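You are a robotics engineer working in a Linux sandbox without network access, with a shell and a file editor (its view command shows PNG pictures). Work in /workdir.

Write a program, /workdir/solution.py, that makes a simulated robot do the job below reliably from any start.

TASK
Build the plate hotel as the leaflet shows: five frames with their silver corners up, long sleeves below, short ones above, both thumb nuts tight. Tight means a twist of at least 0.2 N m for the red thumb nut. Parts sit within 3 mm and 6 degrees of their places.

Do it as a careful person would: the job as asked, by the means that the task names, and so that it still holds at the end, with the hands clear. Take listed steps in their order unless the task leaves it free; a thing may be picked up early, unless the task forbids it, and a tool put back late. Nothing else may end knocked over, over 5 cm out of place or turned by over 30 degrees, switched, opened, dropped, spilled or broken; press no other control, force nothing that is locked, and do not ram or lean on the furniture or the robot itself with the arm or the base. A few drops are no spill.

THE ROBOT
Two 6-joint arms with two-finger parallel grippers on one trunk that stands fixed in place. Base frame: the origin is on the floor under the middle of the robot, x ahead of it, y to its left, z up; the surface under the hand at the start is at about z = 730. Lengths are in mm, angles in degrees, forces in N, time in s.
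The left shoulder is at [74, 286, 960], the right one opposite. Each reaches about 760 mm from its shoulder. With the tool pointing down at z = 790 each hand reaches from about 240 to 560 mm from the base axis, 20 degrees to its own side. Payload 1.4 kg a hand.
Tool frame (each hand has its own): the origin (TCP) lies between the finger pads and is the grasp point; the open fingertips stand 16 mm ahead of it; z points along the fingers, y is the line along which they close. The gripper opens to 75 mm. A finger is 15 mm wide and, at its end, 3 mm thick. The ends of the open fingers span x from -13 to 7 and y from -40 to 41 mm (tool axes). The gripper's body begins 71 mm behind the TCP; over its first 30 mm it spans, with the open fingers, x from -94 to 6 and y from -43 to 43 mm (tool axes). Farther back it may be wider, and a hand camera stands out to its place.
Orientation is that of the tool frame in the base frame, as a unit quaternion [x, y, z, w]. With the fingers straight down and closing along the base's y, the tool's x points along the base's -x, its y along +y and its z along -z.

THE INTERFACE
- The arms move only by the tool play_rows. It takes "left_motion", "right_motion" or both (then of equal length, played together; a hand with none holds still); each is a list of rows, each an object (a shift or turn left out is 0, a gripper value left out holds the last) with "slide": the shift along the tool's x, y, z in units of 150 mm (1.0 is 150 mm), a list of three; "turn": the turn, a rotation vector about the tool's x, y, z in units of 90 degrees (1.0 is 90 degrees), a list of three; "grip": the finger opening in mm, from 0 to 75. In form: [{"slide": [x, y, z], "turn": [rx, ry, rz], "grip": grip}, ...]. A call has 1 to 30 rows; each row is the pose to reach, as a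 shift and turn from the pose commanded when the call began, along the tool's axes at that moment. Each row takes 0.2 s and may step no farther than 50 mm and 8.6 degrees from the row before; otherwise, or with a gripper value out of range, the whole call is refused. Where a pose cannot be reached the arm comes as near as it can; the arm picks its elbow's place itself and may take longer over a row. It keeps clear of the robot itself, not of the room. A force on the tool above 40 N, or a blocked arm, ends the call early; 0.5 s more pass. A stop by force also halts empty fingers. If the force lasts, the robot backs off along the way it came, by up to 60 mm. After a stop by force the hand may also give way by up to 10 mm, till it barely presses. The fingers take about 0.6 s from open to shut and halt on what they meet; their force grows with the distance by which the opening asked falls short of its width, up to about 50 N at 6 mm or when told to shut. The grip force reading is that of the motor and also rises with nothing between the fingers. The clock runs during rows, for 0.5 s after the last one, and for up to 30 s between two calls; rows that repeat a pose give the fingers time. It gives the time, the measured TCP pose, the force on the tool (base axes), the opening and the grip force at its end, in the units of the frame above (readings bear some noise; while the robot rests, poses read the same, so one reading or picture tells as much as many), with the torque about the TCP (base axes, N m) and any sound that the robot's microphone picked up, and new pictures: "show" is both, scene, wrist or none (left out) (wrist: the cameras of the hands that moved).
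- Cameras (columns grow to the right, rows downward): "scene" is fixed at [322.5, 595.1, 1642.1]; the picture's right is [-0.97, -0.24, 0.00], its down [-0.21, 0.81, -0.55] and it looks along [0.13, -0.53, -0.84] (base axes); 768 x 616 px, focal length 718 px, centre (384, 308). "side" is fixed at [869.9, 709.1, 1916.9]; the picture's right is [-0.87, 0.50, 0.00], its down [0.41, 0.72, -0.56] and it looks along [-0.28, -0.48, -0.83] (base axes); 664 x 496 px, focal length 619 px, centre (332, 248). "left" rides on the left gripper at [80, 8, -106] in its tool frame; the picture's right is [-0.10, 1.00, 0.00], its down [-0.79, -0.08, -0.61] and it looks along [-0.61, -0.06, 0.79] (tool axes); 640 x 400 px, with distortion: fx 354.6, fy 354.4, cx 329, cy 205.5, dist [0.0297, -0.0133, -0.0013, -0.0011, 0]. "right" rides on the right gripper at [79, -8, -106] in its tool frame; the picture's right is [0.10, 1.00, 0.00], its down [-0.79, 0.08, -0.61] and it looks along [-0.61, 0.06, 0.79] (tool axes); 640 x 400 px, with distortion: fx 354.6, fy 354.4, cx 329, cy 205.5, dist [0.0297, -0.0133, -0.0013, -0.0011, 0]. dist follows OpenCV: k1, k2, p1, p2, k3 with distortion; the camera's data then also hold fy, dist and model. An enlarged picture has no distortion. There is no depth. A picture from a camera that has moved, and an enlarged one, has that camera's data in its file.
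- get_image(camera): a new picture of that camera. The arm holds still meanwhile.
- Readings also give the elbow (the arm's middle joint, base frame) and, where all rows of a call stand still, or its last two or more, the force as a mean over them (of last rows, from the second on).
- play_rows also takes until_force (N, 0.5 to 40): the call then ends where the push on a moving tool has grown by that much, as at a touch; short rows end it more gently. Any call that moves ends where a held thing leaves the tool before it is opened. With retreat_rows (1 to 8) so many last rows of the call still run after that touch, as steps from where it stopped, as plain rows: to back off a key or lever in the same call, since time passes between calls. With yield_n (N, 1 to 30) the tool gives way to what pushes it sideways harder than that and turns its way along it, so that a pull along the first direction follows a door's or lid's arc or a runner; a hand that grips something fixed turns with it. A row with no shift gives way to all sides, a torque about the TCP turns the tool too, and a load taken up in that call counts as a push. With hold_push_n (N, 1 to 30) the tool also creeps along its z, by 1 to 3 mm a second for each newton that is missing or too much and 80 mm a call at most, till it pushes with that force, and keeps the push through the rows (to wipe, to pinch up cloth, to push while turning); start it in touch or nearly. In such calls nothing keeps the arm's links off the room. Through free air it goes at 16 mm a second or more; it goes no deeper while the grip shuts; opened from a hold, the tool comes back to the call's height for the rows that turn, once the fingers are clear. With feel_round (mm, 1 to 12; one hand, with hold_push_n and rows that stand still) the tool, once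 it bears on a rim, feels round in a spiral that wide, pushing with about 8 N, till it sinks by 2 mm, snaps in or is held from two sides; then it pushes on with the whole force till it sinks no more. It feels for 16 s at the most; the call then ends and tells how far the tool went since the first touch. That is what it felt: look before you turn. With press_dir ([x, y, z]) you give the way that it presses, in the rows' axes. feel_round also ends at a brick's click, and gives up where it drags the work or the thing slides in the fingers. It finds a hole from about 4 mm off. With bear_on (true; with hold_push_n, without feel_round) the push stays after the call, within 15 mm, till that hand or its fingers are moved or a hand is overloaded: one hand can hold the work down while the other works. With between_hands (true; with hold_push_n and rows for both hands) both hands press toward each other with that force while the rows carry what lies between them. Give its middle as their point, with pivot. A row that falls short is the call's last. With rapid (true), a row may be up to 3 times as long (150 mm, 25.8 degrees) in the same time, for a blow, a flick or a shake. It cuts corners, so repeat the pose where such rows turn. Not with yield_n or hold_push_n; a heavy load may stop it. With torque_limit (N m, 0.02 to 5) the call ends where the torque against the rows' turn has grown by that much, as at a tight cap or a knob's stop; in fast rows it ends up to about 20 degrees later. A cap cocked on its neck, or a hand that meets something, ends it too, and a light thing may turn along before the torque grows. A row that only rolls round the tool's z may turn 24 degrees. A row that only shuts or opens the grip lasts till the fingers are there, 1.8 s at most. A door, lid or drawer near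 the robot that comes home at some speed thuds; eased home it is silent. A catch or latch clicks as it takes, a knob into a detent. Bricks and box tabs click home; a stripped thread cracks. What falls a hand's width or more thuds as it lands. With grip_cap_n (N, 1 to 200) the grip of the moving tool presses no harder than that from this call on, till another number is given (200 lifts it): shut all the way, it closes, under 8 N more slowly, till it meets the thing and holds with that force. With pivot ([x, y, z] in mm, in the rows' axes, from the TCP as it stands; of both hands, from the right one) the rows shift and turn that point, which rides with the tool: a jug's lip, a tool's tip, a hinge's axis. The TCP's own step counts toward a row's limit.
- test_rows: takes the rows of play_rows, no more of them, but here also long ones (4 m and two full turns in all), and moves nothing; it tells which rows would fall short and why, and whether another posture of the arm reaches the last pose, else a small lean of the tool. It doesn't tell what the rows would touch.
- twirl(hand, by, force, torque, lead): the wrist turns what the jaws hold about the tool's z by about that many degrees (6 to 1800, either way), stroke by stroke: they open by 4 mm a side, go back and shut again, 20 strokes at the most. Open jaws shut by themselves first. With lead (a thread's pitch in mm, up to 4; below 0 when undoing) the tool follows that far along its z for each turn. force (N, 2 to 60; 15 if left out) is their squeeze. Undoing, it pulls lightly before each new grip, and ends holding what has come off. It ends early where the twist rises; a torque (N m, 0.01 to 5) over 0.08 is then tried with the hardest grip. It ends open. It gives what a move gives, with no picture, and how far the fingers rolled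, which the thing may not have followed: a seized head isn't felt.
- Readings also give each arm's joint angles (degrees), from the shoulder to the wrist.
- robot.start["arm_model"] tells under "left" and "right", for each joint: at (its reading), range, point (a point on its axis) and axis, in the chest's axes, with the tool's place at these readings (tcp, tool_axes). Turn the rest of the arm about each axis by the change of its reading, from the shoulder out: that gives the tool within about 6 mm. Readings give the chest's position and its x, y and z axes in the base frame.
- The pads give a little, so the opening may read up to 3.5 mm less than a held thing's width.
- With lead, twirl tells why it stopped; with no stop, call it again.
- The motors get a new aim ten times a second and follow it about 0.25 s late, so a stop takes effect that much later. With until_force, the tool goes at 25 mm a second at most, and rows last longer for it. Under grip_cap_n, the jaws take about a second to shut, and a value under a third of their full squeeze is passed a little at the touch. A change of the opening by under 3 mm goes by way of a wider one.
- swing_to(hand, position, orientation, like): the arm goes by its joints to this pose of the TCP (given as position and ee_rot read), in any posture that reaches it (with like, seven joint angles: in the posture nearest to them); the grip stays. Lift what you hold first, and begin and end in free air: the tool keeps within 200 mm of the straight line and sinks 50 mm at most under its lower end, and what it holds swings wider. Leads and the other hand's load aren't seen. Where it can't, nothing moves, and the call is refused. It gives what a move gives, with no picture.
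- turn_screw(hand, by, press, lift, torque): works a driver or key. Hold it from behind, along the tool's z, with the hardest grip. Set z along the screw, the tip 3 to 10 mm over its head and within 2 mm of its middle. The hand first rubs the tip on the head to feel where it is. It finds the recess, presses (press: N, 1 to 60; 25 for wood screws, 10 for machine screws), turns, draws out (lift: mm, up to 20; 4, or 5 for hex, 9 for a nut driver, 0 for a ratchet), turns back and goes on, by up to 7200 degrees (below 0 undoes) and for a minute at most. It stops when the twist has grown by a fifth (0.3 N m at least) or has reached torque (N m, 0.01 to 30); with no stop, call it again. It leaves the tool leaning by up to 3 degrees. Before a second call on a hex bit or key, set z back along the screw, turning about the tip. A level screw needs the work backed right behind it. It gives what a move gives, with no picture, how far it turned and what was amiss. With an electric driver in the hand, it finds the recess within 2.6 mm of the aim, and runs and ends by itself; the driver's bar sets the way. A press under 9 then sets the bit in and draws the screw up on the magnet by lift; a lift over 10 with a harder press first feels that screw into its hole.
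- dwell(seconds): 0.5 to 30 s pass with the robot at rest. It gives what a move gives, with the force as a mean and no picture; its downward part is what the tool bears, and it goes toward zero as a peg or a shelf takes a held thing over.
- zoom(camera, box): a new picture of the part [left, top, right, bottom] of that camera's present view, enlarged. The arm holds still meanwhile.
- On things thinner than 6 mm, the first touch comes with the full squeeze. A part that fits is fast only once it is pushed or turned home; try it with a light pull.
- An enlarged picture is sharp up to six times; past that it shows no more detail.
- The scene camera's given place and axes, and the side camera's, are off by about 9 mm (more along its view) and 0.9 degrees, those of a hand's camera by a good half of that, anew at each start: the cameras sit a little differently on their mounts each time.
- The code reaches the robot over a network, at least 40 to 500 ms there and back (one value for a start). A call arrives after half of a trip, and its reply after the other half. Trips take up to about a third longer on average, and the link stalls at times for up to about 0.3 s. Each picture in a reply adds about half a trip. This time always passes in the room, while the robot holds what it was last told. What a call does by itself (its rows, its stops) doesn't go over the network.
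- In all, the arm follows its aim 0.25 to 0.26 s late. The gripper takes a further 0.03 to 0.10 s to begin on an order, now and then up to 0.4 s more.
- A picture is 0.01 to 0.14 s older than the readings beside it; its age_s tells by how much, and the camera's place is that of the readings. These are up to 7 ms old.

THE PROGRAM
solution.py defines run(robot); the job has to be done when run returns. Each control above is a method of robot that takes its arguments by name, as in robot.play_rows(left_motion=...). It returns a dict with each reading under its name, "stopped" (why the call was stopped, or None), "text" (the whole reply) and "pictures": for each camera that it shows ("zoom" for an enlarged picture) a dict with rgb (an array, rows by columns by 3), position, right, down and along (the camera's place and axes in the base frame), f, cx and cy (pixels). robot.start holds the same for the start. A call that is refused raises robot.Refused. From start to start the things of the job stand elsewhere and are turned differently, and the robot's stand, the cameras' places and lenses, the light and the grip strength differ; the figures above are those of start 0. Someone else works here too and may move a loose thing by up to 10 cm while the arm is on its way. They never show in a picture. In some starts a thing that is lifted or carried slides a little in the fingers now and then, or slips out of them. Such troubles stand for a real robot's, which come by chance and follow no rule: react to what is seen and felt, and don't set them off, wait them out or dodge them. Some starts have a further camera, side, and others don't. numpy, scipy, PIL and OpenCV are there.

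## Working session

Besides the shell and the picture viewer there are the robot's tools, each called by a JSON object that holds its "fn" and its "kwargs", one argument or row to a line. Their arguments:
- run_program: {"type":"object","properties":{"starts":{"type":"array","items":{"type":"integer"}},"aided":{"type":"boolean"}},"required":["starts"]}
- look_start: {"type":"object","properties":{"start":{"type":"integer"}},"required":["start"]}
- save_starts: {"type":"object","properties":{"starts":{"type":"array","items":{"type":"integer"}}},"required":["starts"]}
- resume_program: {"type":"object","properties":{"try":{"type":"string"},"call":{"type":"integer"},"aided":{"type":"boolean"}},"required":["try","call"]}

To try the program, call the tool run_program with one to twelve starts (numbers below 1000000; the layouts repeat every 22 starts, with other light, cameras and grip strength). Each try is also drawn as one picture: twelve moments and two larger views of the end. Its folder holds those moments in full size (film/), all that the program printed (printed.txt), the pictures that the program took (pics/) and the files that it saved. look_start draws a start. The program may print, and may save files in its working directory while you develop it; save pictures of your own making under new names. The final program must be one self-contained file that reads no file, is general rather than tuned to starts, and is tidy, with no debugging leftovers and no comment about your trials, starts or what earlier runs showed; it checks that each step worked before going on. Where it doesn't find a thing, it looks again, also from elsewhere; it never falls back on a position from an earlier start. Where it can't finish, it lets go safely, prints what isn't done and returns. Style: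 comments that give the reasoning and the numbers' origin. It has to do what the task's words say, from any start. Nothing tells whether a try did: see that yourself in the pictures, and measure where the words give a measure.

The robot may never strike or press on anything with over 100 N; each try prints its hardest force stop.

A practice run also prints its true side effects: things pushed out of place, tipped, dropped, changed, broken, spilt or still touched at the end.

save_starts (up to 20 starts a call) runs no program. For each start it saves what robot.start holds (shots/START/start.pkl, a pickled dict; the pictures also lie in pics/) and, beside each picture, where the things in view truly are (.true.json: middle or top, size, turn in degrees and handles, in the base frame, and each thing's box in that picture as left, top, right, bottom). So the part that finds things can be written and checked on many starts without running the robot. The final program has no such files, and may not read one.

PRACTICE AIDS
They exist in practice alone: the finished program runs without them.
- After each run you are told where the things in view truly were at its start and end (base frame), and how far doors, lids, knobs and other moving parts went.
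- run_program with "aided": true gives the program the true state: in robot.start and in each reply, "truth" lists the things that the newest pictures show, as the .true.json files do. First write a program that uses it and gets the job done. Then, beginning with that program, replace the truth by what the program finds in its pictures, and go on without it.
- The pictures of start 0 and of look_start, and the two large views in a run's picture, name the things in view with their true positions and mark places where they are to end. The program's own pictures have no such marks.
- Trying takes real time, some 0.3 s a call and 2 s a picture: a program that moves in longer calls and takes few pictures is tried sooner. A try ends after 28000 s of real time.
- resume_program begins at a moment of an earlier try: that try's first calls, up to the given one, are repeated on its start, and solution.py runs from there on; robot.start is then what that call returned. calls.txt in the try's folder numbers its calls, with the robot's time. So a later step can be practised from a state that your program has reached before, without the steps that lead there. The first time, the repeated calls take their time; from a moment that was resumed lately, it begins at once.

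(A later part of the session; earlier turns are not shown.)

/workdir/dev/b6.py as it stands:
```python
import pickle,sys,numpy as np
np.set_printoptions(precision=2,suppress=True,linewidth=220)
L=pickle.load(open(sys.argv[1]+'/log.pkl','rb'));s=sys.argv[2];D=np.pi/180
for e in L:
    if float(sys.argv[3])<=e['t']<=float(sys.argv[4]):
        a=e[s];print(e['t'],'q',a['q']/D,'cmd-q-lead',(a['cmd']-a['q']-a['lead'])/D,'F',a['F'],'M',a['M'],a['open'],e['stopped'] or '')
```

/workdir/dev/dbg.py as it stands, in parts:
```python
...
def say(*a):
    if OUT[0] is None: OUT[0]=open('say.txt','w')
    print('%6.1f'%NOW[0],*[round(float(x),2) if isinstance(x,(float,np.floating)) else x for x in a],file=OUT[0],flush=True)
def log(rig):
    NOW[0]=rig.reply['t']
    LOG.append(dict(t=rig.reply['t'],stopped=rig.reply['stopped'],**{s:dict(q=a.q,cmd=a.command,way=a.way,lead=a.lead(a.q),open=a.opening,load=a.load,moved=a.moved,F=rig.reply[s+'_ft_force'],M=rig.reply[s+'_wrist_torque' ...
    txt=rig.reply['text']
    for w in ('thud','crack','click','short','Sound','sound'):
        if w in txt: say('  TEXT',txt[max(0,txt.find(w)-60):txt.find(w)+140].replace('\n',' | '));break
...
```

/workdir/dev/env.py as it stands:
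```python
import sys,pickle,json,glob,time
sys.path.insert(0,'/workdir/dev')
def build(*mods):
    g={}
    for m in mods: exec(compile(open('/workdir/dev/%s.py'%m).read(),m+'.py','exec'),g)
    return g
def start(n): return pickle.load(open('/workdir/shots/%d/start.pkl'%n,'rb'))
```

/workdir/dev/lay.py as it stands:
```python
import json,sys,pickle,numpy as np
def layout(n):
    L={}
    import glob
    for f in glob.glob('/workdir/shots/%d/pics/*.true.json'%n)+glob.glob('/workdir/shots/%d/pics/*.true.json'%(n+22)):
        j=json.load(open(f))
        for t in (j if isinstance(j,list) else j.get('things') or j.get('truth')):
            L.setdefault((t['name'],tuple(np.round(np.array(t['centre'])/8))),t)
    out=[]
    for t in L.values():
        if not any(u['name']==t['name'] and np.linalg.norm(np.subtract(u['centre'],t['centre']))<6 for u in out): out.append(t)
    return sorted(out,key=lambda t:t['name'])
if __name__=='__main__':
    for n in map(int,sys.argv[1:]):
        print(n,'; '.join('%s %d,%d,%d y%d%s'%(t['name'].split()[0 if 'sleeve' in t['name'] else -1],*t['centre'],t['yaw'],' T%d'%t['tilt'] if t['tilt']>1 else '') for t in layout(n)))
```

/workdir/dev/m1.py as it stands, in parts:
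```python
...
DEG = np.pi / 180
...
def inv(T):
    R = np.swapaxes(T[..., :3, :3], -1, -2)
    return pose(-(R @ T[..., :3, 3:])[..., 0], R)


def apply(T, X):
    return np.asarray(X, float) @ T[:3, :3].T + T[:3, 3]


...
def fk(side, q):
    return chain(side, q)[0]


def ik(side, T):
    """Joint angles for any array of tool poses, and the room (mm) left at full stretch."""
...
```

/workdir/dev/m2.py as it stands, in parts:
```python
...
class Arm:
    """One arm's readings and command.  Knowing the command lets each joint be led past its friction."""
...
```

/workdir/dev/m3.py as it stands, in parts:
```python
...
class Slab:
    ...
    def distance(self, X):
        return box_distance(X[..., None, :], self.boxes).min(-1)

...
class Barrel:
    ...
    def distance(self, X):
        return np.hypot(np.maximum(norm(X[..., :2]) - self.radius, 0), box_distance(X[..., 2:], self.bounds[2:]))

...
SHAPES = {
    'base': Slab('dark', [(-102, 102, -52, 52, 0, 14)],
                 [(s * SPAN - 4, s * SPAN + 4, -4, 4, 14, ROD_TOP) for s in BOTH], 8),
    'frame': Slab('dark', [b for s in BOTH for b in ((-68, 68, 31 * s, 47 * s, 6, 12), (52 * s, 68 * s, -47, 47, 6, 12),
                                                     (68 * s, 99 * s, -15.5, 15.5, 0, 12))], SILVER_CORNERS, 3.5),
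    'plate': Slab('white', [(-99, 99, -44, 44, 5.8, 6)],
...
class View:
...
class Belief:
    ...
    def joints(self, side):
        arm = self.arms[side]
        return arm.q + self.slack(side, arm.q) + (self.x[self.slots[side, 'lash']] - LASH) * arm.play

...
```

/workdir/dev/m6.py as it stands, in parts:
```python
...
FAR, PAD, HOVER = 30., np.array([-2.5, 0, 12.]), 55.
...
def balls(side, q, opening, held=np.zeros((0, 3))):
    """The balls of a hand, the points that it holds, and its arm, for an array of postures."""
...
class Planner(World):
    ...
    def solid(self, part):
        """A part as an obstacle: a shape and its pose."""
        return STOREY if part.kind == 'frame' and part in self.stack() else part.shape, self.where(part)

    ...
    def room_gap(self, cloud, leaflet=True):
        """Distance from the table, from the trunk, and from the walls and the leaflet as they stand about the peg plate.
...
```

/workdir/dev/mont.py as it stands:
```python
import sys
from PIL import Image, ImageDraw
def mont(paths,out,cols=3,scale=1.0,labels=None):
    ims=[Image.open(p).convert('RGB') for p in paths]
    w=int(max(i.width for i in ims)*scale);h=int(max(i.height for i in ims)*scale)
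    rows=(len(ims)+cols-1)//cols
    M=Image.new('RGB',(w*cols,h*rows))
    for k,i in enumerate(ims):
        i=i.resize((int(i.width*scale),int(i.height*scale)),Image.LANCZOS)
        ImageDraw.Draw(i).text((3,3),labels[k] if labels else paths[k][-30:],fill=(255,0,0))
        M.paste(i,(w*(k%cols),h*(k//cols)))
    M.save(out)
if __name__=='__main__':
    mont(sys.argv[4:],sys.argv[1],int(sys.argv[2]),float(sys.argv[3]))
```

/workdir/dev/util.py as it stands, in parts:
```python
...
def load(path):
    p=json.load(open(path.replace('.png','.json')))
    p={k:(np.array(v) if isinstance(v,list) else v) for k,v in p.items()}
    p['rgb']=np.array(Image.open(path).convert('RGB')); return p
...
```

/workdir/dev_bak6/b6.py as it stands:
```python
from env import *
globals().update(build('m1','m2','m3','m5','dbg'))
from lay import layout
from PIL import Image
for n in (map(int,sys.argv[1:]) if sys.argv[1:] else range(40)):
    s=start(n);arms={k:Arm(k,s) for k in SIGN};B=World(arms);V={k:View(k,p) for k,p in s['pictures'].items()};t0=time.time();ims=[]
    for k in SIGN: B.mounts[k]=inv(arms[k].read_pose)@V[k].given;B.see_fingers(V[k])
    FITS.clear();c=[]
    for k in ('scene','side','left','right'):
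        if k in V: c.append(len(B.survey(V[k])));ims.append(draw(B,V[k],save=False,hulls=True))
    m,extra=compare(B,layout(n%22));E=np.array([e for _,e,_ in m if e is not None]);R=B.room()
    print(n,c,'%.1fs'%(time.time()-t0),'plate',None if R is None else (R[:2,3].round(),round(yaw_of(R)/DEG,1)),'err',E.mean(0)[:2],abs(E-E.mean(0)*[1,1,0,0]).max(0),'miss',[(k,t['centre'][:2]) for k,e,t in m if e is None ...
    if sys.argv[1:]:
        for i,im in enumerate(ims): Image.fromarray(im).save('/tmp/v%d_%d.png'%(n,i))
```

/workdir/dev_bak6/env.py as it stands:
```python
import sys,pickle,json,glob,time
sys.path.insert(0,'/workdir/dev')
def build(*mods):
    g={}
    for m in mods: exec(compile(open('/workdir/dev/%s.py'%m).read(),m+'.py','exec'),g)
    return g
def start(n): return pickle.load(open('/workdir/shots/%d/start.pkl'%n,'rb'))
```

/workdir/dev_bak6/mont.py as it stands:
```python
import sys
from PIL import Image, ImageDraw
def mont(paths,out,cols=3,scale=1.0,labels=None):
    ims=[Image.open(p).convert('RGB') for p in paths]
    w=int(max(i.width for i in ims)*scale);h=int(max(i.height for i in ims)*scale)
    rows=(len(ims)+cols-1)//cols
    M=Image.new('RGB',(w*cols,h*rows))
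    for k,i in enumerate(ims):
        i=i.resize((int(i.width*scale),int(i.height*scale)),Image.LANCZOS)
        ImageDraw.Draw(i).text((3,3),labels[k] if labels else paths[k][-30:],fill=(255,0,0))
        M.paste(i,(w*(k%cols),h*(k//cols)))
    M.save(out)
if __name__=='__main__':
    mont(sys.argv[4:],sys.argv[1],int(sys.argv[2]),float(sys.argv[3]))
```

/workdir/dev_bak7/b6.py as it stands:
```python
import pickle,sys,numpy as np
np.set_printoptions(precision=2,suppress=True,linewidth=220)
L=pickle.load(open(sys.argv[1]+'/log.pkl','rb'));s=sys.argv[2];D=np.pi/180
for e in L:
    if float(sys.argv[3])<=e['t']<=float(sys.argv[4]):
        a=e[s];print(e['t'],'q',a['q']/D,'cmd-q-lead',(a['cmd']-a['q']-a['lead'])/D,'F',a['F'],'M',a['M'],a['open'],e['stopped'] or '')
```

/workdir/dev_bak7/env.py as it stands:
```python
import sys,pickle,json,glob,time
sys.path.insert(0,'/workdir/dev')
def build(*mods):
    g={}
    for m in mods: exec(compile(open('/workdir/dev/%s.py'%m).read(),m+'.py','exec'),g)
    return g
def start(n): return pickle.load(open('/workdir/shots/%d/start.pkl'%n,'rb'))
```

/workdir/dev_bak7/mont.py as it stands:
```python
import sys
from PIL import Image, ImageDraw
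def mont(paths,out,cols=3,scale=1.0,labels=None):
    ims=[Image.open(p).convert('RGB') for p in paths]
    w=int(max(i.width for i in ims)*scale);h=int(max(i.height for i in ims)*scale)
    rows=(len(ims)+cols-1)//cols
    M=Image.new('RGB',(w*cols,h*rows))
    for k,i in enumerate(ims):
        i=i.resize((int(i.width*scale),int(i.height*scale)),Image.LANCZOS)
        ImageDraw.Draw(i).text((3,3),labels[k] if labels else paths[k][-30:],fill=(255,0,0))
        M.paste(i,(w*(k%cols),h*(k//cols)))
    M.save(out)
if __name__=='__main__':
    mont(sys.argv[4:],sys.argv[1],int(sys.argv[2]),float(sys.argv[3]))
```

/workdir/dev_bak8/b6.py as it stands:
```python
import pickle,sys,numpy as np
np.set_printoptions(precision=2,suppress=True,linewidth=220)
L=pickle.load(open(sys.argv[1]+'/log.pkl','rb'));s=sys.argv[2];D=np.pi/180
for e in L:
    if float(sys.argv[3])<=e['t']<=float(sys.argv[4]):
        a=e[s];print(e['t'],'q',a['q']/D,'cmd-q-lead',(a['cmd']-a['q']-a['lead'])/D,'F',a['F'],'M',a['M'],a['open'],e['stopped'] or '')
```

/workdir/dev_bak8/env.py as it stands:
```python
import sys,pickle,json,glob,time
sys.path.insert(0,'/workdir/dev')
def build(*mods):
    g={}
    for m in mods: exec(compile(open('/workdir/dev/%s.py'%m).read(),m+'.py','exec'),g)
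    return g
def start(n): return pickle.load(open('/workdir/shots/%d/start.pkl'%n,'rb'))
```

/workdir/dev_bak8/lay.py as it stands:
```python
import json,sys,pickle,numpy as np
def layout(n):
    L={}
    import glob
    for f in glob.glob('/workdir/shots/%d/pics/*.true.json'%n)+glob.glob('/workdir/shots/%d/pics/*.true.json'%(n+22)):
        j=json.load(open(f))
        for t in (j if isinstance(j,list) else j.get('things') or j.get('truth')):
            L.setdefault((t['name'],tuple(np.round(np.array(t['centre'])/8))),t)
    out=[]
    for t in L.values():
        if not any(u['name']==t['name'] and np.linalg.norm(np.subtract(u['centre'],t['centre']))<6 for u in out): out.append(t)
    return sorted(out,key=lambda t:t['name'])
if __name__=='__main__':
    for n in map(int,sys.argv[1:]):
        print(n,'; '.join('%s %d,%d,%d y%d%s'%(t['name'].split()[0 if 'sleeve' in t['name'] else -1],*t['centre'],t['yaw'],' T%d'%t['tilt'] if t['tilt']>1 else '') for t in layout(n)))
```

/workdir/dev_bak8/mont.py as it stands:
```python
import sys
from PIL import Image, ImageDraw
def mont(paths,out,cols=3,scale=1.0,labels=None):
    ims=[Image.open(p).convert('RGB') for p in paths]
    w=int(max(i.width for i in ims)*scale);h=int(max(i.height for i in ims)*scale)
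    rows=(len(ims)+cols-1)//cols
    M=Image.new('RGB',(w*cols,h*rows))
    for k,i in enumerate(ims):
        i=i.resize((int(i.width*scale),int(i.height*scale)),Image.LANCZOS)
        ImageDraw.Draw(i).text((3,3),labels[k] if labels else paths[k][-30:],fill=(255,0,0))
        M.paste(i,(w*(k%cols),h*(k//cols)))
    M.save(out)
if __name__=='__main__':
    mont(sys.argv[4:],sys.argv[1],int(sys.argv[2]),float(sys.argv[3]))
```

View /tmp/m.png

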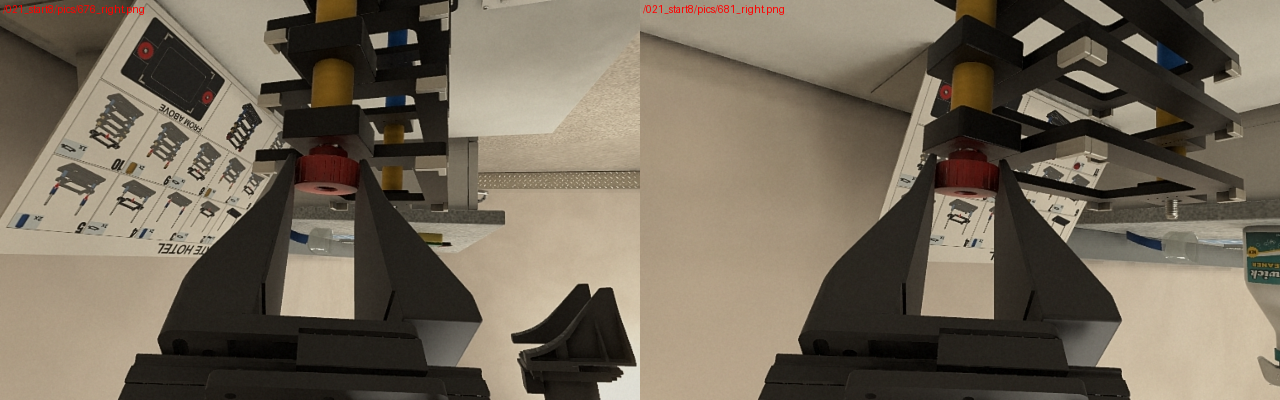

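```bash
cd /workdir/dev; cat > /tmp/c1.py <<'EOF'
import sys;sys.path.insert(0,'/workdir/dev')
from env import *
g=build('m1','m2','m3','m5','m6','m4','m7','dbg');globals().update(g)
def V(f):
    d=json.load(open(f));d['rgb']=np.zeros((400,640,3));return View('right',d)
st=start(8);M=inv(Arm('right',st).read_pose)@View('right',st['pictures']['right']).given
for n in (676,681,683):
    T=V('/workdir/runs/021_start8/pics/%d_right.json'%n).given@inv(M);print(n,ik('right',T)[0]/DEG,apply(T,PAD))
L=pickle.load(open('/workdir/runs/021_start8/log.pkl','rb'))
for e in L:
    if 1040<e['t']<1065:
        a=e['right'];print(e['t'],apply(fk('right',a['q']),PAD),apply(fk('right',a['cmd']),PAD),a['open'],a['way'],a['moved'])
EOF
python3 /tmp/c1.py
```

```text
676 [ 18.08  30.12  -9.87  34.16 -34.23 -40.77] [525.83 -65.94 949.08]
681 [25.26 20.43  5.98 13.28 -5.68 -4.47] [529.33 -62.61 959.53]
683 [27.64 20.41  5.85 13.55  3.07  4.13] [528.8  -61.92 959.51]
1040.3 [536.1  -64.88 950.22] [533.31 -67.82 945.46] 42.3 [-1.  1. -1.  1. -1. -1.] [ True  True  True  True  True  True]
1042.2 [535.39 -65.57 952.15] [533.31 -67.82 945.46] 26.5 [-1.  1. -1.  1. -1. -1.] [ True  True  True  True  True  True]
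1046.9 [530.68 -57.52 950.77] [527.98 -58.52 942.21] 26.5 [ 1.  1. -1.  1.  1.  1.] [ True  True  True  True  True  True]
1047.9 [527.8  -59.57 948.  ] [527.98 -58.52 942.21] 42.3 [ 1.  1. -1.  1.  1.  1.] [ True  True  True  True  True  True]
1052.6 [536.72 -64.44 951.89] [533.32 -67.82 945.03] 42.5 [-1.  1. -1.  1. -1. -1.] [ True  True  True  True  True  True]
1054.7 [535.01 -65.4  953.2 ] [533.32 -67.82 945.03] 26.4 [-1.  1. -1.  1. -1. -1.] [ True  True  True  True  True  True]
1056.3 [522.24 -66.52 944.03] [530.26 -63.48 966.33] 26.4 [ 1. -1.  1. -1.  1.  1.] [ True  True  True  True  True  True]
1057.7 [530.9  -63.94 958.45] [530.26 -63.48 966.33] 42.3 [ 1. -1.  1. -1.  1.  1.] [ True  True  True  True  True  True]
1059.3 [529.39 -62.01 959.63] [529.23 -62.01 969.15] 42.3 [ 1. -1.  1. -1.  1.  1.] [ True  True  True  True  True  True]
1061.1 [529.85 -62.48 959.73] [529.23 -62.01 969.15] 26.2 [ 1. -1.  1. -1.  1.  1.] [ True  True  True  True  True  True]
1062.4 [529.73 -62.04 960.  ] [528.93 -61.34 969.52] 26.2 [ 1. -1.  1. -1.  1.  1.] [ True  True  True  True  True  True]
1063.9 [529.23 -61.31 959.84] [529.96 -60.   978.76] 26.2 [ 1. -1. -1.  1.  1.  1.] [ True  True  True  True  True  True]
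```

```bash
cd /workdir; echo == 1; awk '$1>700 && $1<860' runs/021_start1/say.txt | grep -v "STATE\|scene" | cut -c1-170 | head -60; python3 dev/b6.py runs/021_start1 right 718 731 | cut -c1-200
```

```text
== 1
 701.1   shut 46.5 58.1
 704.4     pic 143 right  fr0.88/0.70 |base [2.13 1.23 0.09 0.13] |frame [1.92 2.44 0.5  1.72]
 714.6     pic 144 right  fi0.99/1.00 |base [2.09 1.22 0.09 0.13]
 714.6 station 0 [557.59  30.26] 90.21 55.89 best 55.89 stay 55.89 []
 714.6 take frame right [ 523.05 -341.14  729.99] cost 6.06 tilt 40.0 width 47 pitch 0
 718.6     pic 146 right  fi0.98/1.00 |base [2.54 0.3  0.09 0.21]
 718.6   way up frame 0.79 0.58
 722.8    trim [ -4.97 -13.68 -10.62] [-0.84  1.   -2.29]
 724.3    trim [ -4.98 -13.68 -10.4 ] [-0.84  0.99 -2.3 ]
 726.9    trim [ -6.17 -12.25  -9.54] [-0.67  1.51 -2.17]
 729.9    trim [ -6.37 -11.09  -8.61] [-0.54  1.47 -2.  ]
 729.9 MISHAP the fingers do not get round the frame
 736.0 station 0 [557.82  30.13] 90.21 56.03 best 56.03 stay 56.03 []
 736.0 take frame right [ 524.33 -341.09  729.51] cost 46.98 tilt 39.75 width 47 pitch 0
 740.9     pic 148 right  fi0.95/1.00 |base [2.78 0.21 0.1  0.21]
 740.9   way up frame 0.86 0.57
 745.2    trim [ -1.5  -16.83 -10.72] [-1.54  0.03 -1.63]
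 747.2    trim [ -2.03 -16.91 -11.06] [-1.67  0.16 -1.57]
 750.4    trim [ -4.3  -15.37  -9.98] [-1.7   0.79 -1.04]
 754.1    trim [ -9.23 -13.01  -9.49] [-1.53  2.26 -0.62]
 754.1 MISHAP the fingers do not get round the frame
 760.3 station 0 [557.98  30.18] 90.2 56.16 best 56.16 stay 56.16 []
 760.3 take frame right [ 524.62 -341.78  729.32] cost 87.66 tilt 39.97 width 47 pitch 0
 765.1     pic 150 right  fi0.96/1.00 |base [2.93 0.25 0.1  0.2 ]
 765.1   way up frame 0.78 0.55
 769.6    trim [ -1.81 -23.07  -7.37] [-2.72 -0.09 -2.59]
 771.6    trim [ -1.85 -23.06  -7.2 ] [-2.76 -0.08 -2.52]
 774.7    trim [ -2.19 -21.57  -7.04] [-2.64  0.11 -2.4 ]
 779.1    trim [ -3.3  -19.22  -6.39] [-2.48  0.53 -2.14]
 779.1 MISHAP the fingers do not get round the frame
 784.1 station 0 [558.01  30.17] 90.18 56.14 best 56.14 stay 56.14 []
 784.1 take frame right [ 526.17 -343.02  729.15] cost 129.07 tilt 40.21 width 47 pitch 0
 788.8     pic 152 right  fi0.99/1.00 |base [2.96 0.24 0.1  0.18]
 788.8   way up frame 0.8 0.54
 793.3    trim [ -3.98 -24.6  -11.09] [-2.26  0.42 -2.9 ]
 795.3    trim [ -3.99 -24.58 -11.11] [-2.3   0.44 -2.81]
 798.4    trim [ -5.43 -23.09 -10.17] [-2.15  0.84 -2.65]
 802.8    trim [ -8.05 -20.74  -9.98] [-2.26  1.58 -1.97]
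 802.8 MISHAP the fingers do not get round the frame
 807.8 station 0 [558.02  30.15] 90.17 56.08 best 56.08 stay 56.08 []
 807.8 fetch to [ 540. -300.  730.] 90.0 0
 807.8 take frame right [ 529.24 -343.92  729.18] cost 8.99 tilt 34.39 width 47 pitch 0
 812.7     pic 154 right  fi0.99/1.00 |base [2.89 0.21 0.09 0.11]
 812.7   way up frame 0.95 0.66
 816.5    trim [ 2.26 -0.09  1.04] [-0.01 -0.54 -0.06]
 817.4    trim [ 1.94 -0.27  0.71] [ 0.07 -0.43 -0.33]
 818.6    trim [-0.39 -0.3  -0.32] [ 0.21  0.17 -0.61]
 820.1   shut 46.2 57.9
 823.4     pic 155 right  fr0.99/0.68 |base [2.89 0.21 0.09 0.11] |frame [1.68 1.07 1.3  0.6 ]
 831.8     pic 156 right  fi0.99/1.00 |base [2.82 0.3  0.08 0.06]
 831.8 station 0 [557.9   30.24] 90.06 55.66 best 55.66 stay 55.66 []
 831.8 take frame right [ 540.83 -300.82  730.22] cost 5.59 tilt 40.03 width 47 pitch 0
 835.9     pic 158 right  fi0.98/1.00 |base [2.87 0.29 0.08 0.06]
 835.9   way up frame 0.81 0.69
 839.6    trim [ 2.03 -0.67  1.43] [-0.22 -0.52  0.01]
 840.6    trim [0.04 0.04 0.19] [ 0.02 -0.04 -0.1 ]
 842.1   shut 46.2 57.4
 845.2     pic 159 right  fr0.98/0.71 |base [2.87 0.29 0.08 0.06] |frame [0.55 0.05 0.1  0.19]
 855.6     pic 160 right  fr0.89/0.71 |base [2.87 0.29 0.08 0.06] |frame [ 1.88 -2.01  1.52 -0.79]
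 855.6     pic 161 right rod sh0.93/0.88 rod0.67/1.00 |base [ 2.88 -0.43  0.08  0.05] |frame [ 1.65 -0.86  2.2  -0.69]
718.6 q [-15.38  32.14  23.48  -4.65 -10.62 -13.68] cmd-q-lead [-1.58  1.47 -1.22  1.15  0.77 -0.12] F [-4.0, 4.7, 2.5] M [-0.37, -0.07, -0.11] 65.1 
720.8 q [-15.36  39.51  24.   -12.6  -10.43 -13.48] cmd-q-lead [-1.47  1.78 -1.08 -0.83  2.15  0.75] F [-4.3, 5.7, 5.1] M [-0.75, -0.22, -0.1] 64.8 
722.8 q [-15.34  40.    23.97 -13.44 -10.39 -13.43] cmd-q-lead [-1.5   2.84 -0.98 -1.59  2.11  0.69] F [-8.6, 7.9, 9.2] M [-0.81, -0.28, -0.23] 64.8 
724.3 q [-15.35  40.03  23.96 -13.46 -10.4  -13.44] cmd-q-lead [-1.59  2.78  0.01 -1.75  1.86  0.01] F [-5.9, 5.6, 8.8] M [-0.78, -0.2, -0.3] 64.8 
726.9 q [-15.51  40.3   24.16 -14.47 -10.36 -13.44] cmd-q-lead [-2.72  4.03 -0.2  -1.64  3.06 -0.01] F [-9.4, 11.9, 15.7] M [-1.4, -0.26, -0.62] 64.2 
729.9 q [-15.57  40.51  24.   -14.57 -10.15 -13.45] cmd-q-lead [-3.85  5.2   0.16  0.09  4.37  0.01] F [-12.6, 15.0, 19.6] M [-1.71, -0.4, -0.71] 64.2 
```

```bash
cd /workdir; ls runs/021_start1/ | grep "d14[4-7]"; ls runs/021_start1/film | tr '\n' ' '; rm -f /tmp/m.png; python3 dev/mont.py /tmp/m.png 2 .6 runs/021_start1/d145*.jpg runs/021_start1/d146*.jpg runs/021_start1/d147*.jpg runs/021_start1/d144*.jpg
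```

```text
d144_right.jpg
d145_scene.jpg
d146_right.jpg
d147_scene.jpg
00_0s.png 01_71s.png 02_141s.png 03_244s.png 04_399s.png 05_514s.png 06_611s.png 07_736s.png 08_920s.png 09_1136s.png 10_1290s.png 11_1473s.png 
```

View /tmp/m.png

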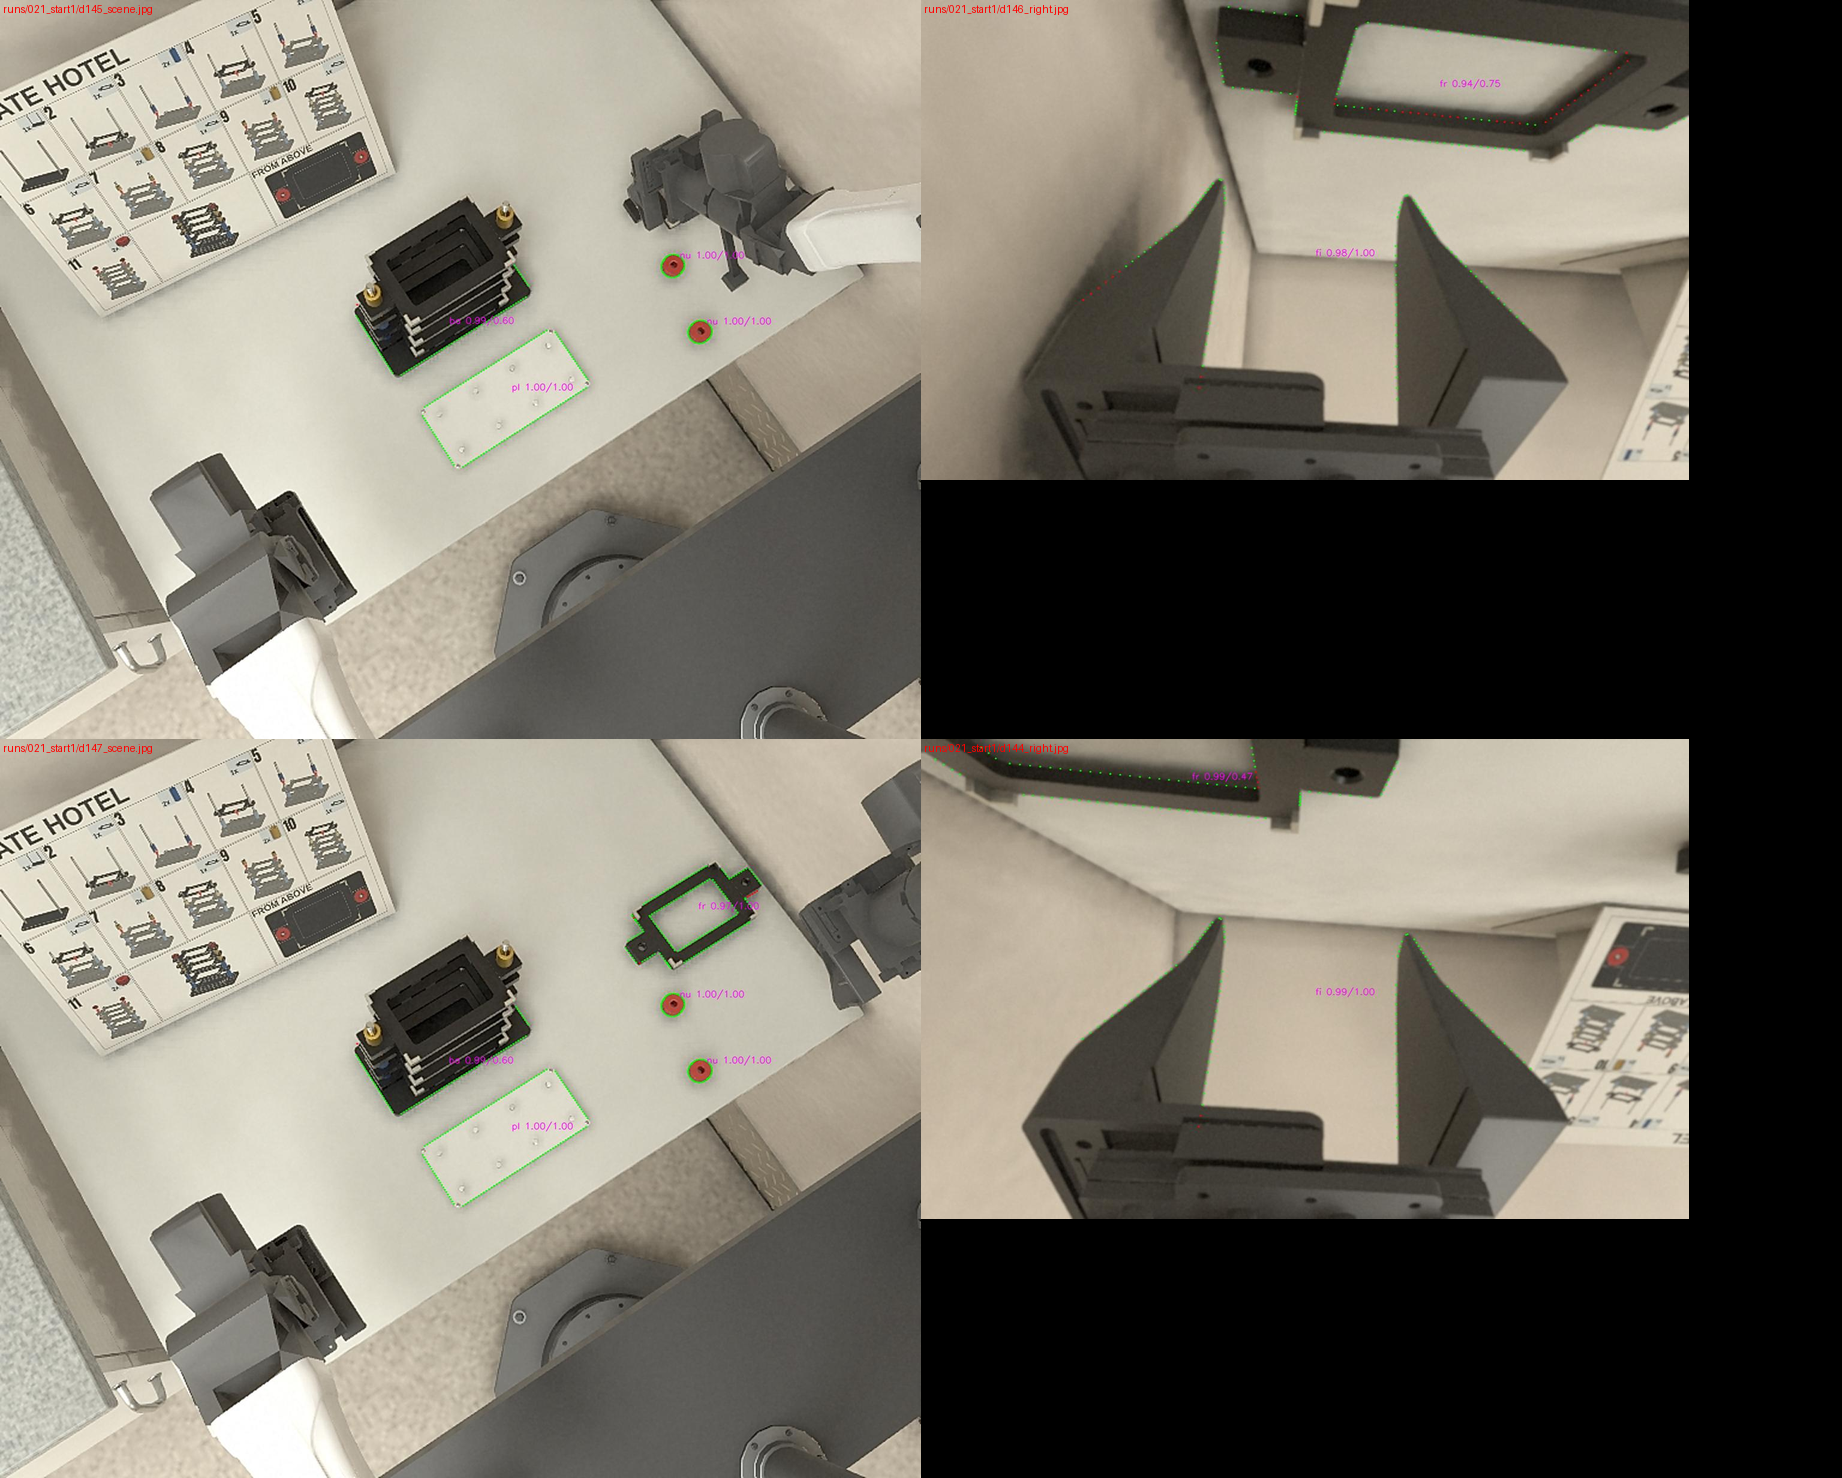

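```bash
cd /workdir; echo == 3; awk '$1>630' runs/021_start3/say.txt | grep -v "STATE\|scene\|station" | cut -c1-150 | head -48; echo == 16;  awk '$1>515 && $1<560' runs/021_start16/say.txt | grep -v "STATE\|scene\|station" | cut -c1-150; echo == 6; awk '$1>205 && $1<250' runs/021_start6/say.txt | grep -v "STATE\|scene\|station" | cut -c1-150;  python3 dev/b6.py runs/021_start6 right 222 236 | cut -c1-200
```

```text
== 3
 631.0   down to 166.5 seat 166.0 165.52 [-0.   -0.18  0.15 -0.06 -0.07  0.18]
 636.5     pic 143 right confirm sh0.99/0.83 |base [-5.39 -6.09  0.16 -1.33]
 636.5   found at 166.94 166.0
 636.5 fetch to [ 460. -440.  730.] 90.0 0
 636.5 take frame right [ 739.01 -203.27  729.82] cost 15.72 tilt 49.96 width 16 pitch 0
 647.1     pic 145 right  fi0.99/1.00 |base [-4.76 -5.84  0.16 -1.29]
 647.1   way up frame 0.72 0.65
 650.9    trim [ 0.04 -1.67  0.78] [ 0.02  0.12 -0.18]
 651.9    trim [-0.51 -0.37 -0.58] [0.32 0.29 0.05]
 652.9   shut 15.3 59.1
 656.2     pic 146 right   |base [-4.76 -5.84  0.16 -1.29]
 656.2 MISHAP the frame has slipped out
 663.9 fetch to [ 460. -440.  730.] 75.0 0
 663.9 take frame right [ 747.15 -225.91  729.5 ] cost 22.32 tilt 44.88 width 16 pitch 0
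 669.5     pic 148 right  fi0.99/1.00 |base [-4.41 -6.3   0.16 -1.09]
 669.5   way up frame 0.79 0.66
 673.2    trim [ 0.29 -1.48  0.03] [-0.17  0.33 -0.12]
 674.2    trim [ 0.04 -1.38 -1.41] [-0.15  0.47 -0.03]
 675.4    trim [ 0.09 -0.05 -1.17] [0.19 0.46 0.25]
 676.3   shut 15.3 58.9
 679.5     pic 149 right  fr0.88/0.70 |base [-4.41 -6.3   0.16 -1.09] |frame [ -7.57 -12.16   1.67  -1.24]
 692.0     pic 150 right  fi0.99/1.00 |base [-4.26 -6.05  0.16 -1.05]
 692.0 take frame right [ 459.57 -442.3   730.15] cost 5.53 tilt 33.82 width 47 pitch 0
 698.2     pic 152 right  fi1.00/1.00 |base [-4.21 -6.13  0.16 -1.02]
 698.2   way up frame 0.89 0.65
 702.4    trim [  2.68 -11.75  -7.82] [-1.02 -1.04 -2.4 ]
 705.1    trim [ 0.99 -8.98 -7.37] [-0.08 -0.92 -1.42]
 709.3    trim [ 0.  -8.5 -6.3] [ 0.12 -0.65 -1.53]
 714.9    trim [-1.11 -8.02 -5.46] [ 0.27 -0.36 -1.52]
 714.9 MISHAP the fingers do not get round the frame
 720.9 take frame right [ 459.89 -442.94  729.96] cost 10.0 tilt 49.84 width 47 pitch 0
 726.3     pic 154 right  fi0.97/1.00 |base [-4.58 -6.55  0.17 -1.07]
 726.3   way up frame 0.91 0.44
 730.3    trim [-1.52 -5.88 -0.94] [ 0.12  0.14 -1.13]
 732.0    trim [-0.83 -4.06 -1.11] [ 0.5  -0.02 -0.76]
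 733.4    trim [-0.88 -4.24 -0.84] [ 0.5  -0.15 -0.74]
 735.6    trim [-0.25 -1.96 -0.59] [ 1.25 -0.41 -0.16]
 737.1   shut 46.3 59.6
 739.2 MISHAP stopped in row 5 (right hand): the held thing left the tool; the commanded pose is now the measured one
 750.4     pic 156 right confirm fr!0.11/0.96 |base [-4.53 -6.56  0.17 -1.06]
 755.0     pic 157 left confirm fr!0.12/0.95 |base [-4.53 -6.56  0.17 -1.06]
 758.3     pic 158 left  fi0.99/1.00 |base [-5.76 -7.18  0.17 -0.75]
 758.3     pic 160 side  nu!0.00/0.23
 758.3 take frame right [ 463.06 -445.84  730.96] cost 43.92 tilt 34.06 width 47 pitch 0
 767.3     pic 162 right  fi0.98/1.00 |base [-5.3  -6.85  0.17 -0.86]
 767.3   way up frame 0.87 0.57
 771.7    trim [ -8.4  -15.05  -9.4 ] [-0.73  1.15 -3.49]
 773.3    trim [ -8.45 -15.04  -9.5 ] [-0.71  1.13 -3.58]
== 16
 525.0     pic 92 left  fi0.96/1.00 |base [ 8.37 -0.77  0.05 -0.78]
 525.0   way up frame 0.92 0.72
 530.4    trim [-4.33 -0.36 -6.  ] [-0.14  1.22 -0.27]
 531.8    trim [-4.34 -0.31 -5.9 ] [-0.16  1.22 -0.2 ]
 533.6    trim [-4.39 -0.42 -5.85] [-0.07  1.16 -0.35]
 535.8    trim [-4.35 -0.97 -5.52] [-0.17  1.14 -0.38]
 535.8 MISHAP the fingers do not get round the frame
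 543.6 take frame left [666.77 277.75 729.92] cost 7.15 tilt 40.01 width 47 pitch 0
 550.9     pic 94 left  fi0.99/1.00 |base [ 8.87 -1.17  0.05 -0.65]
 550.9   way up frame 0.85 0.72
 556.1    trim [ 3.13 -0.54  2.52] [-0.22 -0.61  0.03]
 557.7    trim [-0.49 -0.29 -0.01] [-0.07  0.36  0.11]
 559.5   shut 46.2 55.0
== 6
 205.6     pic 38 right  fi0.99/1.00 |base [ 4.57 -1.12 -0.02 -0.14]
 209.4    trim [ 1.82 -0.46  2.97] [ 0.39 -0.45 -0.34]
 210.4    trim [ 0.53 -0.73  1.52] [ 0.14 -0.07 -0.08]
 211.3    trim [ 0.01 -0.99  1.02] [0.02 0.01 0.03]
 212.3   shut 16.6 54.1
 215.7     pic 39 right  lo1.00/0.59 |base [ 4.57 -1.11 -0.02 -0.14] |long [ 6.61  0.55  0.11 -0.56]
 224.7     pic 40 right  lo1.00/0.57 |base [ 4.57 -1.11 -0.02 -0.14] |long [ 5.94 -1.18  1.02 -0.66]
 224.7     pic 41 right rod rod1.00/0.50 |base [ 4.52 -1.   -0.02 -0.15] |long [ 6.07 -1.34  1.06 -0.68]
 224.7     pic 42 left obs lo1.00/0.62 |base [ 4.55 -1.03 -0.02 -0.15] |long [ 5.96 -1.47  1.4  -0.33]
 224.7     pic 43 left zoom lo1.00/0.64 rod1.00/0.67 |base [ 4.73 -1.06 -0.02 -0.11] |long [ 5.95 -1.63  1.4  -0.15]
 224.7    trim [ 1.85 -0.14  1.52] [ 0.43 -0.73 -0.15]
 226.4    trim [ 0.56 -0.84  0.37] [ 0.25 -0.43 -0.1 ]
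 227.5    trim [ 0.45 -0.63  0.35] [ 0.3  -0.41 -0.03]
 227.5   left 0.78 moved 1.89
 229.5    sank [ -0.41   0.51 -11.71] [-0.03  1.09  0.07  0.1  -0.02  0.04]
 229.5    sank [ -0.41   0.51 -11.71] [-0.03  1.09  0.07  0.1  -0.02  0.04]
 229.5   sunk [ -0.41   0.51 -11.71] [-0.03  1.09  0.07  0.1  -0.02  0.04]
 233.6 MISHAP stopped in row 18 (right hand): the force on the tool passed its limit at 40 N (the readings are from after the stop); the commanded pos
 249.5     pic 44 right  fi0.98/1.00 |base [ 2.72 -1.07 -0.02 -1.11]
222.8 q [27.25 15.37  4.29 21.74 -1.69  0.86] cmd-q-lead [ 0.23 -0.88  1.2  -1.51 -0.2   0.16] F [2.6, 2.0, 0.1] M [-0.04, 0.04, 0.01] 16.6 
224.7 q [27.32 16.55  7.58 17.92 -1.3   0.56] cmd-q-lead [ 0.16  0.99  0.95 -1.23  0.59 -0.72] F [0.3, 0.1, 0.6] M [0.01, 0.08, 0.0] 16.6 
226.4 q [27.16 16.52  7.63 17.54 -1.31  0.5 ] cmd-q-lead [ 0.14 -0.02  0.06 -1.04  0.81 -0.05] F [0.4, -0.6, -0.1] M [-0.01, 0.05, 0.02] 16.6 
227.5 q [27.08 16.52  7.61 17.57 -1.22  0.5 ] cmd-q-lead [ 0.07 -0.    0.02 -0.03  1.06 -0.01] F [-1.8, 0.0, -0.4] M [0.04, 0.0, 0.03] 16.6 
229.5 q [27.12 18.76  7.54 17.46 -1.21  0.47] cmd-q-lead [-0.03  1.09  0.07  0.1  -0.02  0.04] F [-0.5, 0.2, -0.2] M [0.01, 0.03, 0.03] 16.6 
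233.6 q [ 27.14  33.45  27.09 -21.63  -0.55   1.  ] cmd-q-lead [-0.06  5.65  0.81 -3.34 -0.67 -0.49] F [1.9, 1.1, -5.6] M [0.47, -0.88, -0.02] 16.7 stopped in row 18 (right hand): the force on the too
```

```bash
cd /workdir/dev; cat > st.py <<'EOF'
"""load a saved state: from st import *; job=state(run,t)"""
from env import *
import types,re
g=build('m1','m2','m3','m5','m6','m4','m7','dbg');globals().update(g)
m=types.ModuleType('sol');m.__dict__.update(g);sys.modules['sol']=m
def state(run,t):
    L=[l.split() for l in open('/workdir/runs/%s/say.txt'%run) if 'STATE' in l and float(l.split()[0])<=t]
    d=pickle.load(open('/workdir/runs/%s/state_%s.pkl'%(run,L[-1][2]),'rb'))[0]
    for p in d['world'].parts: p.shape=SHAPES[p.kind]
    return types.SimpleNamespace(**d)
def logat(run,t): return min(pickle.load(open('/workdir/runs/%s/log.pkl'%run,'rb')),key=lambda e:abs(e['t']-t))
def near(run,t,side):
    j=state(run,t);w=j.world;a=logat(run,t)[side];w.arms[side].q=a['q'];q=w.joints(side);c=balls(side,q[None],a['open'])
    print('pad',apply(fk(side,q),PAD),'tilt',np.arccos(-fk(side,q)[2,2])/DEG,'room',w.room_gap(c),'lowest',(c[0,:,2]-c[0,:,3]).min())
    for p in w.parts:
        s,T=w.solid(p);d=s.distance(apply(inv(T),c[0,:,:3]))-c[0,:,3]
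        if d.min()<25: print('  ',p.kind,T[:3,3],round(d.min(),1),'ball',d.argmin(),c[0,d.argmin()])
    return j
EOF
python3 -c "
from st import *
near('021_start6',233.6,'right');near('021_start16',535.8,'left');near('021_start4',657,'right');near('021_start4',190,'right')
"; grep -h "take frame" ../runs/021_start16/say.txt | awk '$1>500 && $1<530'; awk '$1>165' ../runs/021_start4/say.txt | grep -v "STATE\|scene\|trim\|pic\|way up" | cut -c1-190 | head -60
```

```text
pad [512.5  -65.79 812.82] tilt 52.42483065085989 room [30.] lowest 801.6422593898112
   base [502.62  16.98 729.98] 1.2 ball 9 [501.97 -58.93 819.35   3.5 ]
   long [513.94 -65.02 787.03] -1.7 ball 1 [508.57 -56.74 809.44   2.5 ]
pad [515.12 287.48 746.58] tilt 41.047390074887765 room [8.08] lowest 738.07929461274
   frame [510.14 211.03 729.9 ] 7.0 ball 32 [512.19 253.51 740.58   2.5 ]
pad [ 659.71 -202.69  826.41] tilt 51.280961303531065 room [30.] lowest 817.5949970659088
   base [ 618.16 -123.19  730.22] -2.7 ball 6 [ 658.14 -192.37  831.2     3.  ]
pad [ 434.96 -434.21  744.38] tilt 41.376360955346904 room [5.77] lowest 735.7742329940846
   frame [ 483.44 -379.56  730.09] 5.4 ball 32 [ 409.22 -456.38  738.27    2.5 ]
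 512.4 take frame left [510.03 210.65 729.95] cost 6.31 tilt 39.99 width 47 pitch 0
 167.7 station 0 [ 587.11 -112.55] 90.6 421.57 best 421.57 stay 421.57 []
 167.7 take frame right [ 483.98 -379.57  729.99] cost 7.15 tilt 40.26 width 47 pitch 0
 189.7 MISHAP the fingers do not get round the frame
 196.1 station 0 [ 586.94 -112.49] 90.55 421.37 best 421.37 stay 421.37 []
 196.1 take frame right [430.89 282.73 729.99] cost 17.92 tilt 50.01 width 47 pitch 0
 210.5   shut 46.5 52.5
 231.6   left 0.93 moved 6.93
 236.2   left 1.05 moved 1.12
 238.2    sank [  1.06   0.63 -11.65   1.29   0.61 -14.34] [-0.05  1.28  0.16  0.03  0.44 -0.17]
 238.2    sank [  1.06   0.63 -11.65   1.29   0.61 -14.34] [-0.05  1.28  0.16  0.03  0.44 -0.17]
 238.2    sank [  1.06   0.63 -11.65   1.29   0.61 -14.34] [-0.05  1.28  0.16  0.03  0.44 -0.17]
 238.2    sank [  1.06   0.63 -11.65   1.29   0.61 -14.34] [-0.05  1.28  0.16  0.03  0.44 -0.17]
 238.2   sunk [  1.06   0.63 -11.65   1.29   0.61 -14.34] [-0.05  1.28  0.16  0.03  0.44 -0.17]
 243.7 MISHAP stopped in row 19 (right hand): the arm was blocked; the commanded pose is now the measured one
 247.2   TEXT  [[1.0, 0.0, 0.0], [0.0, 1.0, 0.0], [0.0, 0.0, 1.0]] | heard: thud | stops so far: 1 | stopped in row 6 (right hand): the held thing left the tool; the commanded pose is now th
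 247.2 MISHAP stopped in row 6 (right hand): the held thing left the tool; the commanded pose is now the measured one
 350.9 station 0 [ 617.5  -122.78] 116.93 479.05 best 479.05 stay 479.05 []
 350.9 take frame right [ 484.71 -378.98  730.01] cost 49.73 tilt 45.24 width 47 pitch 0
 375.4   shut 46.2 52.5
 394.5   left 1.46 moved 8.29
 397.6   left 0.69 moved 2.36
 399.4    sank [  0.39   0.03 -13.81   0.51   0.01  -8.84] [-0.01  1.71  0.15  0.1   0.04 -0.13]
 399.4    sank [  0.39   0.03 -13.81   0.51   0.01  -8.84] [-0.01  1.71  0.15  0.1   0.04 -0.13]
 399.4    sank [  0.39   0.03 -13.81   0.51   0.01  -8.84] [-0.01  1.71  0.15  0.1   0.04 -0.13]
 399.4    sank [  0.39   0.03 -13.81   0.51   0.01  -8.84] [-0.01  1.71  0.15  0.1   0.04 -0.13]
 399.4   sunk [  0.39   0.03 -13.81   0.51   0.01  -8.84] [-0.01  1.71  0.15  0.1   0.04 -0.13]
 402.9   down to 99.45 seat 14 99.85 [ 0.1  -0.25  0.53 -0.34  0.14  0.11]
 412.7 MISHAP the frame is not seen on its seat
 507.2 station 0 [ 618.5  -123.37] 117.45 480.88 best 480.88 stay 480.88 []
 507.2 MISHAP a frame cannot be fetched
 543.7   found at 10.79 14
 619.0 station 0 [ 618.17 -123.18] 117.44 480.48 best 480.48 stay 480.48 []
 619.0 take long right [ 459.76 -151.21  729.48] cost 7.77 tilt 50.0 width 18.0 pitch 0
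 638.0   shut 16.8 51.8
 650.5   left 0.68 moved 0.0
 652.9    sank [  0.22  -0.21 -10.92] [-0.07  1.46  0.34 -0.27 -0.08 -0.05]
 652.9    sank [  0.22  -0.21 -10.92] [-0.07  1.46  0.34 -0.27 -0.08 -0.05]
 652.9   sunk [  0.22  -0.21 -10.92] [-0.07  1.46  0.34 -0.27 -0.08 -0.05]
 657.1 MISHAP stopped in row 18 (right hand): the force on the tool passed its limit at 40 N (the readings are from after the stop); the commanded pose is now the measured one
 756.6 station 0 [ 618.51 -123.43] 117.62 481.14 best 481.14 stay 481.14 []
 756.6 take long right [ 456.58 -150.04  729.41] cost 8.31 tilt 50.0 width 18.0 pitch 0
 775.4   shut 16.8 51.8
 790.6   left 0.46 moved 2.76
 792.2    sank [  0.31  -0.23 -13.13] [-0.    1.25  0.21 -0.13 -0.13  0.03]
 792.2    sank [  0.31  -0.23 -13.13] [-0.    1.25  0.21 -0.13 -0.13  0.03]
 792.2   sunk [  0.31  -0.23 -13.13] [-0.    1.25  0.21 -0.13 -0.13  0.03]
 796.6 MISHAP stopped in row 18 (right hand): the force on the tool passed its limit at 40 N (the readings are from after the stop); the commanded pose is now the measured one
 896.1 station 0 [ 618.9  -123.39] 117.86 481.76 best 481.76 stay 481.76 []
 896.1 take long right [ 455.52 -146.95  729.4 ] cost 8.31 tilt 50.0 width 18.0 pitch 0
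 915.3   shut 16.8 52.3
 929.5   left 0.65 moved 3.08
 931.1    sank [ 0.78  0.13 -9.87] [-0.07  1.48  0.34 -0.19 -0.08 -0.05]
 931.1    sank [ 0.78  0.13 -9.87] [-0.07  1.48  0.34 -0.19 -0.08 -0.05]
 931.1   sunk [ 0.78  0.13 -9.87] [-0.07  1.48  0.34 -0.19 -0.08 -0.05]
 935.6   down to 26.5 seat 26 67.58 [ 0.    4.71  0.03 -2.56  0.   -0.02]
 945.9   found at 29.77 26
 945.9 station 0 [ 619.29 -123.17] 117.62 481.64 best 481.64 stay 481.64 []
 945.9 take long left [386.99  95.32 729.88] cost 8.14 tilt 50.0 width 18.0 pitch 0
 961.8   shut 16.8 51.4
 986.5   left 0.73 moved 0.53
```

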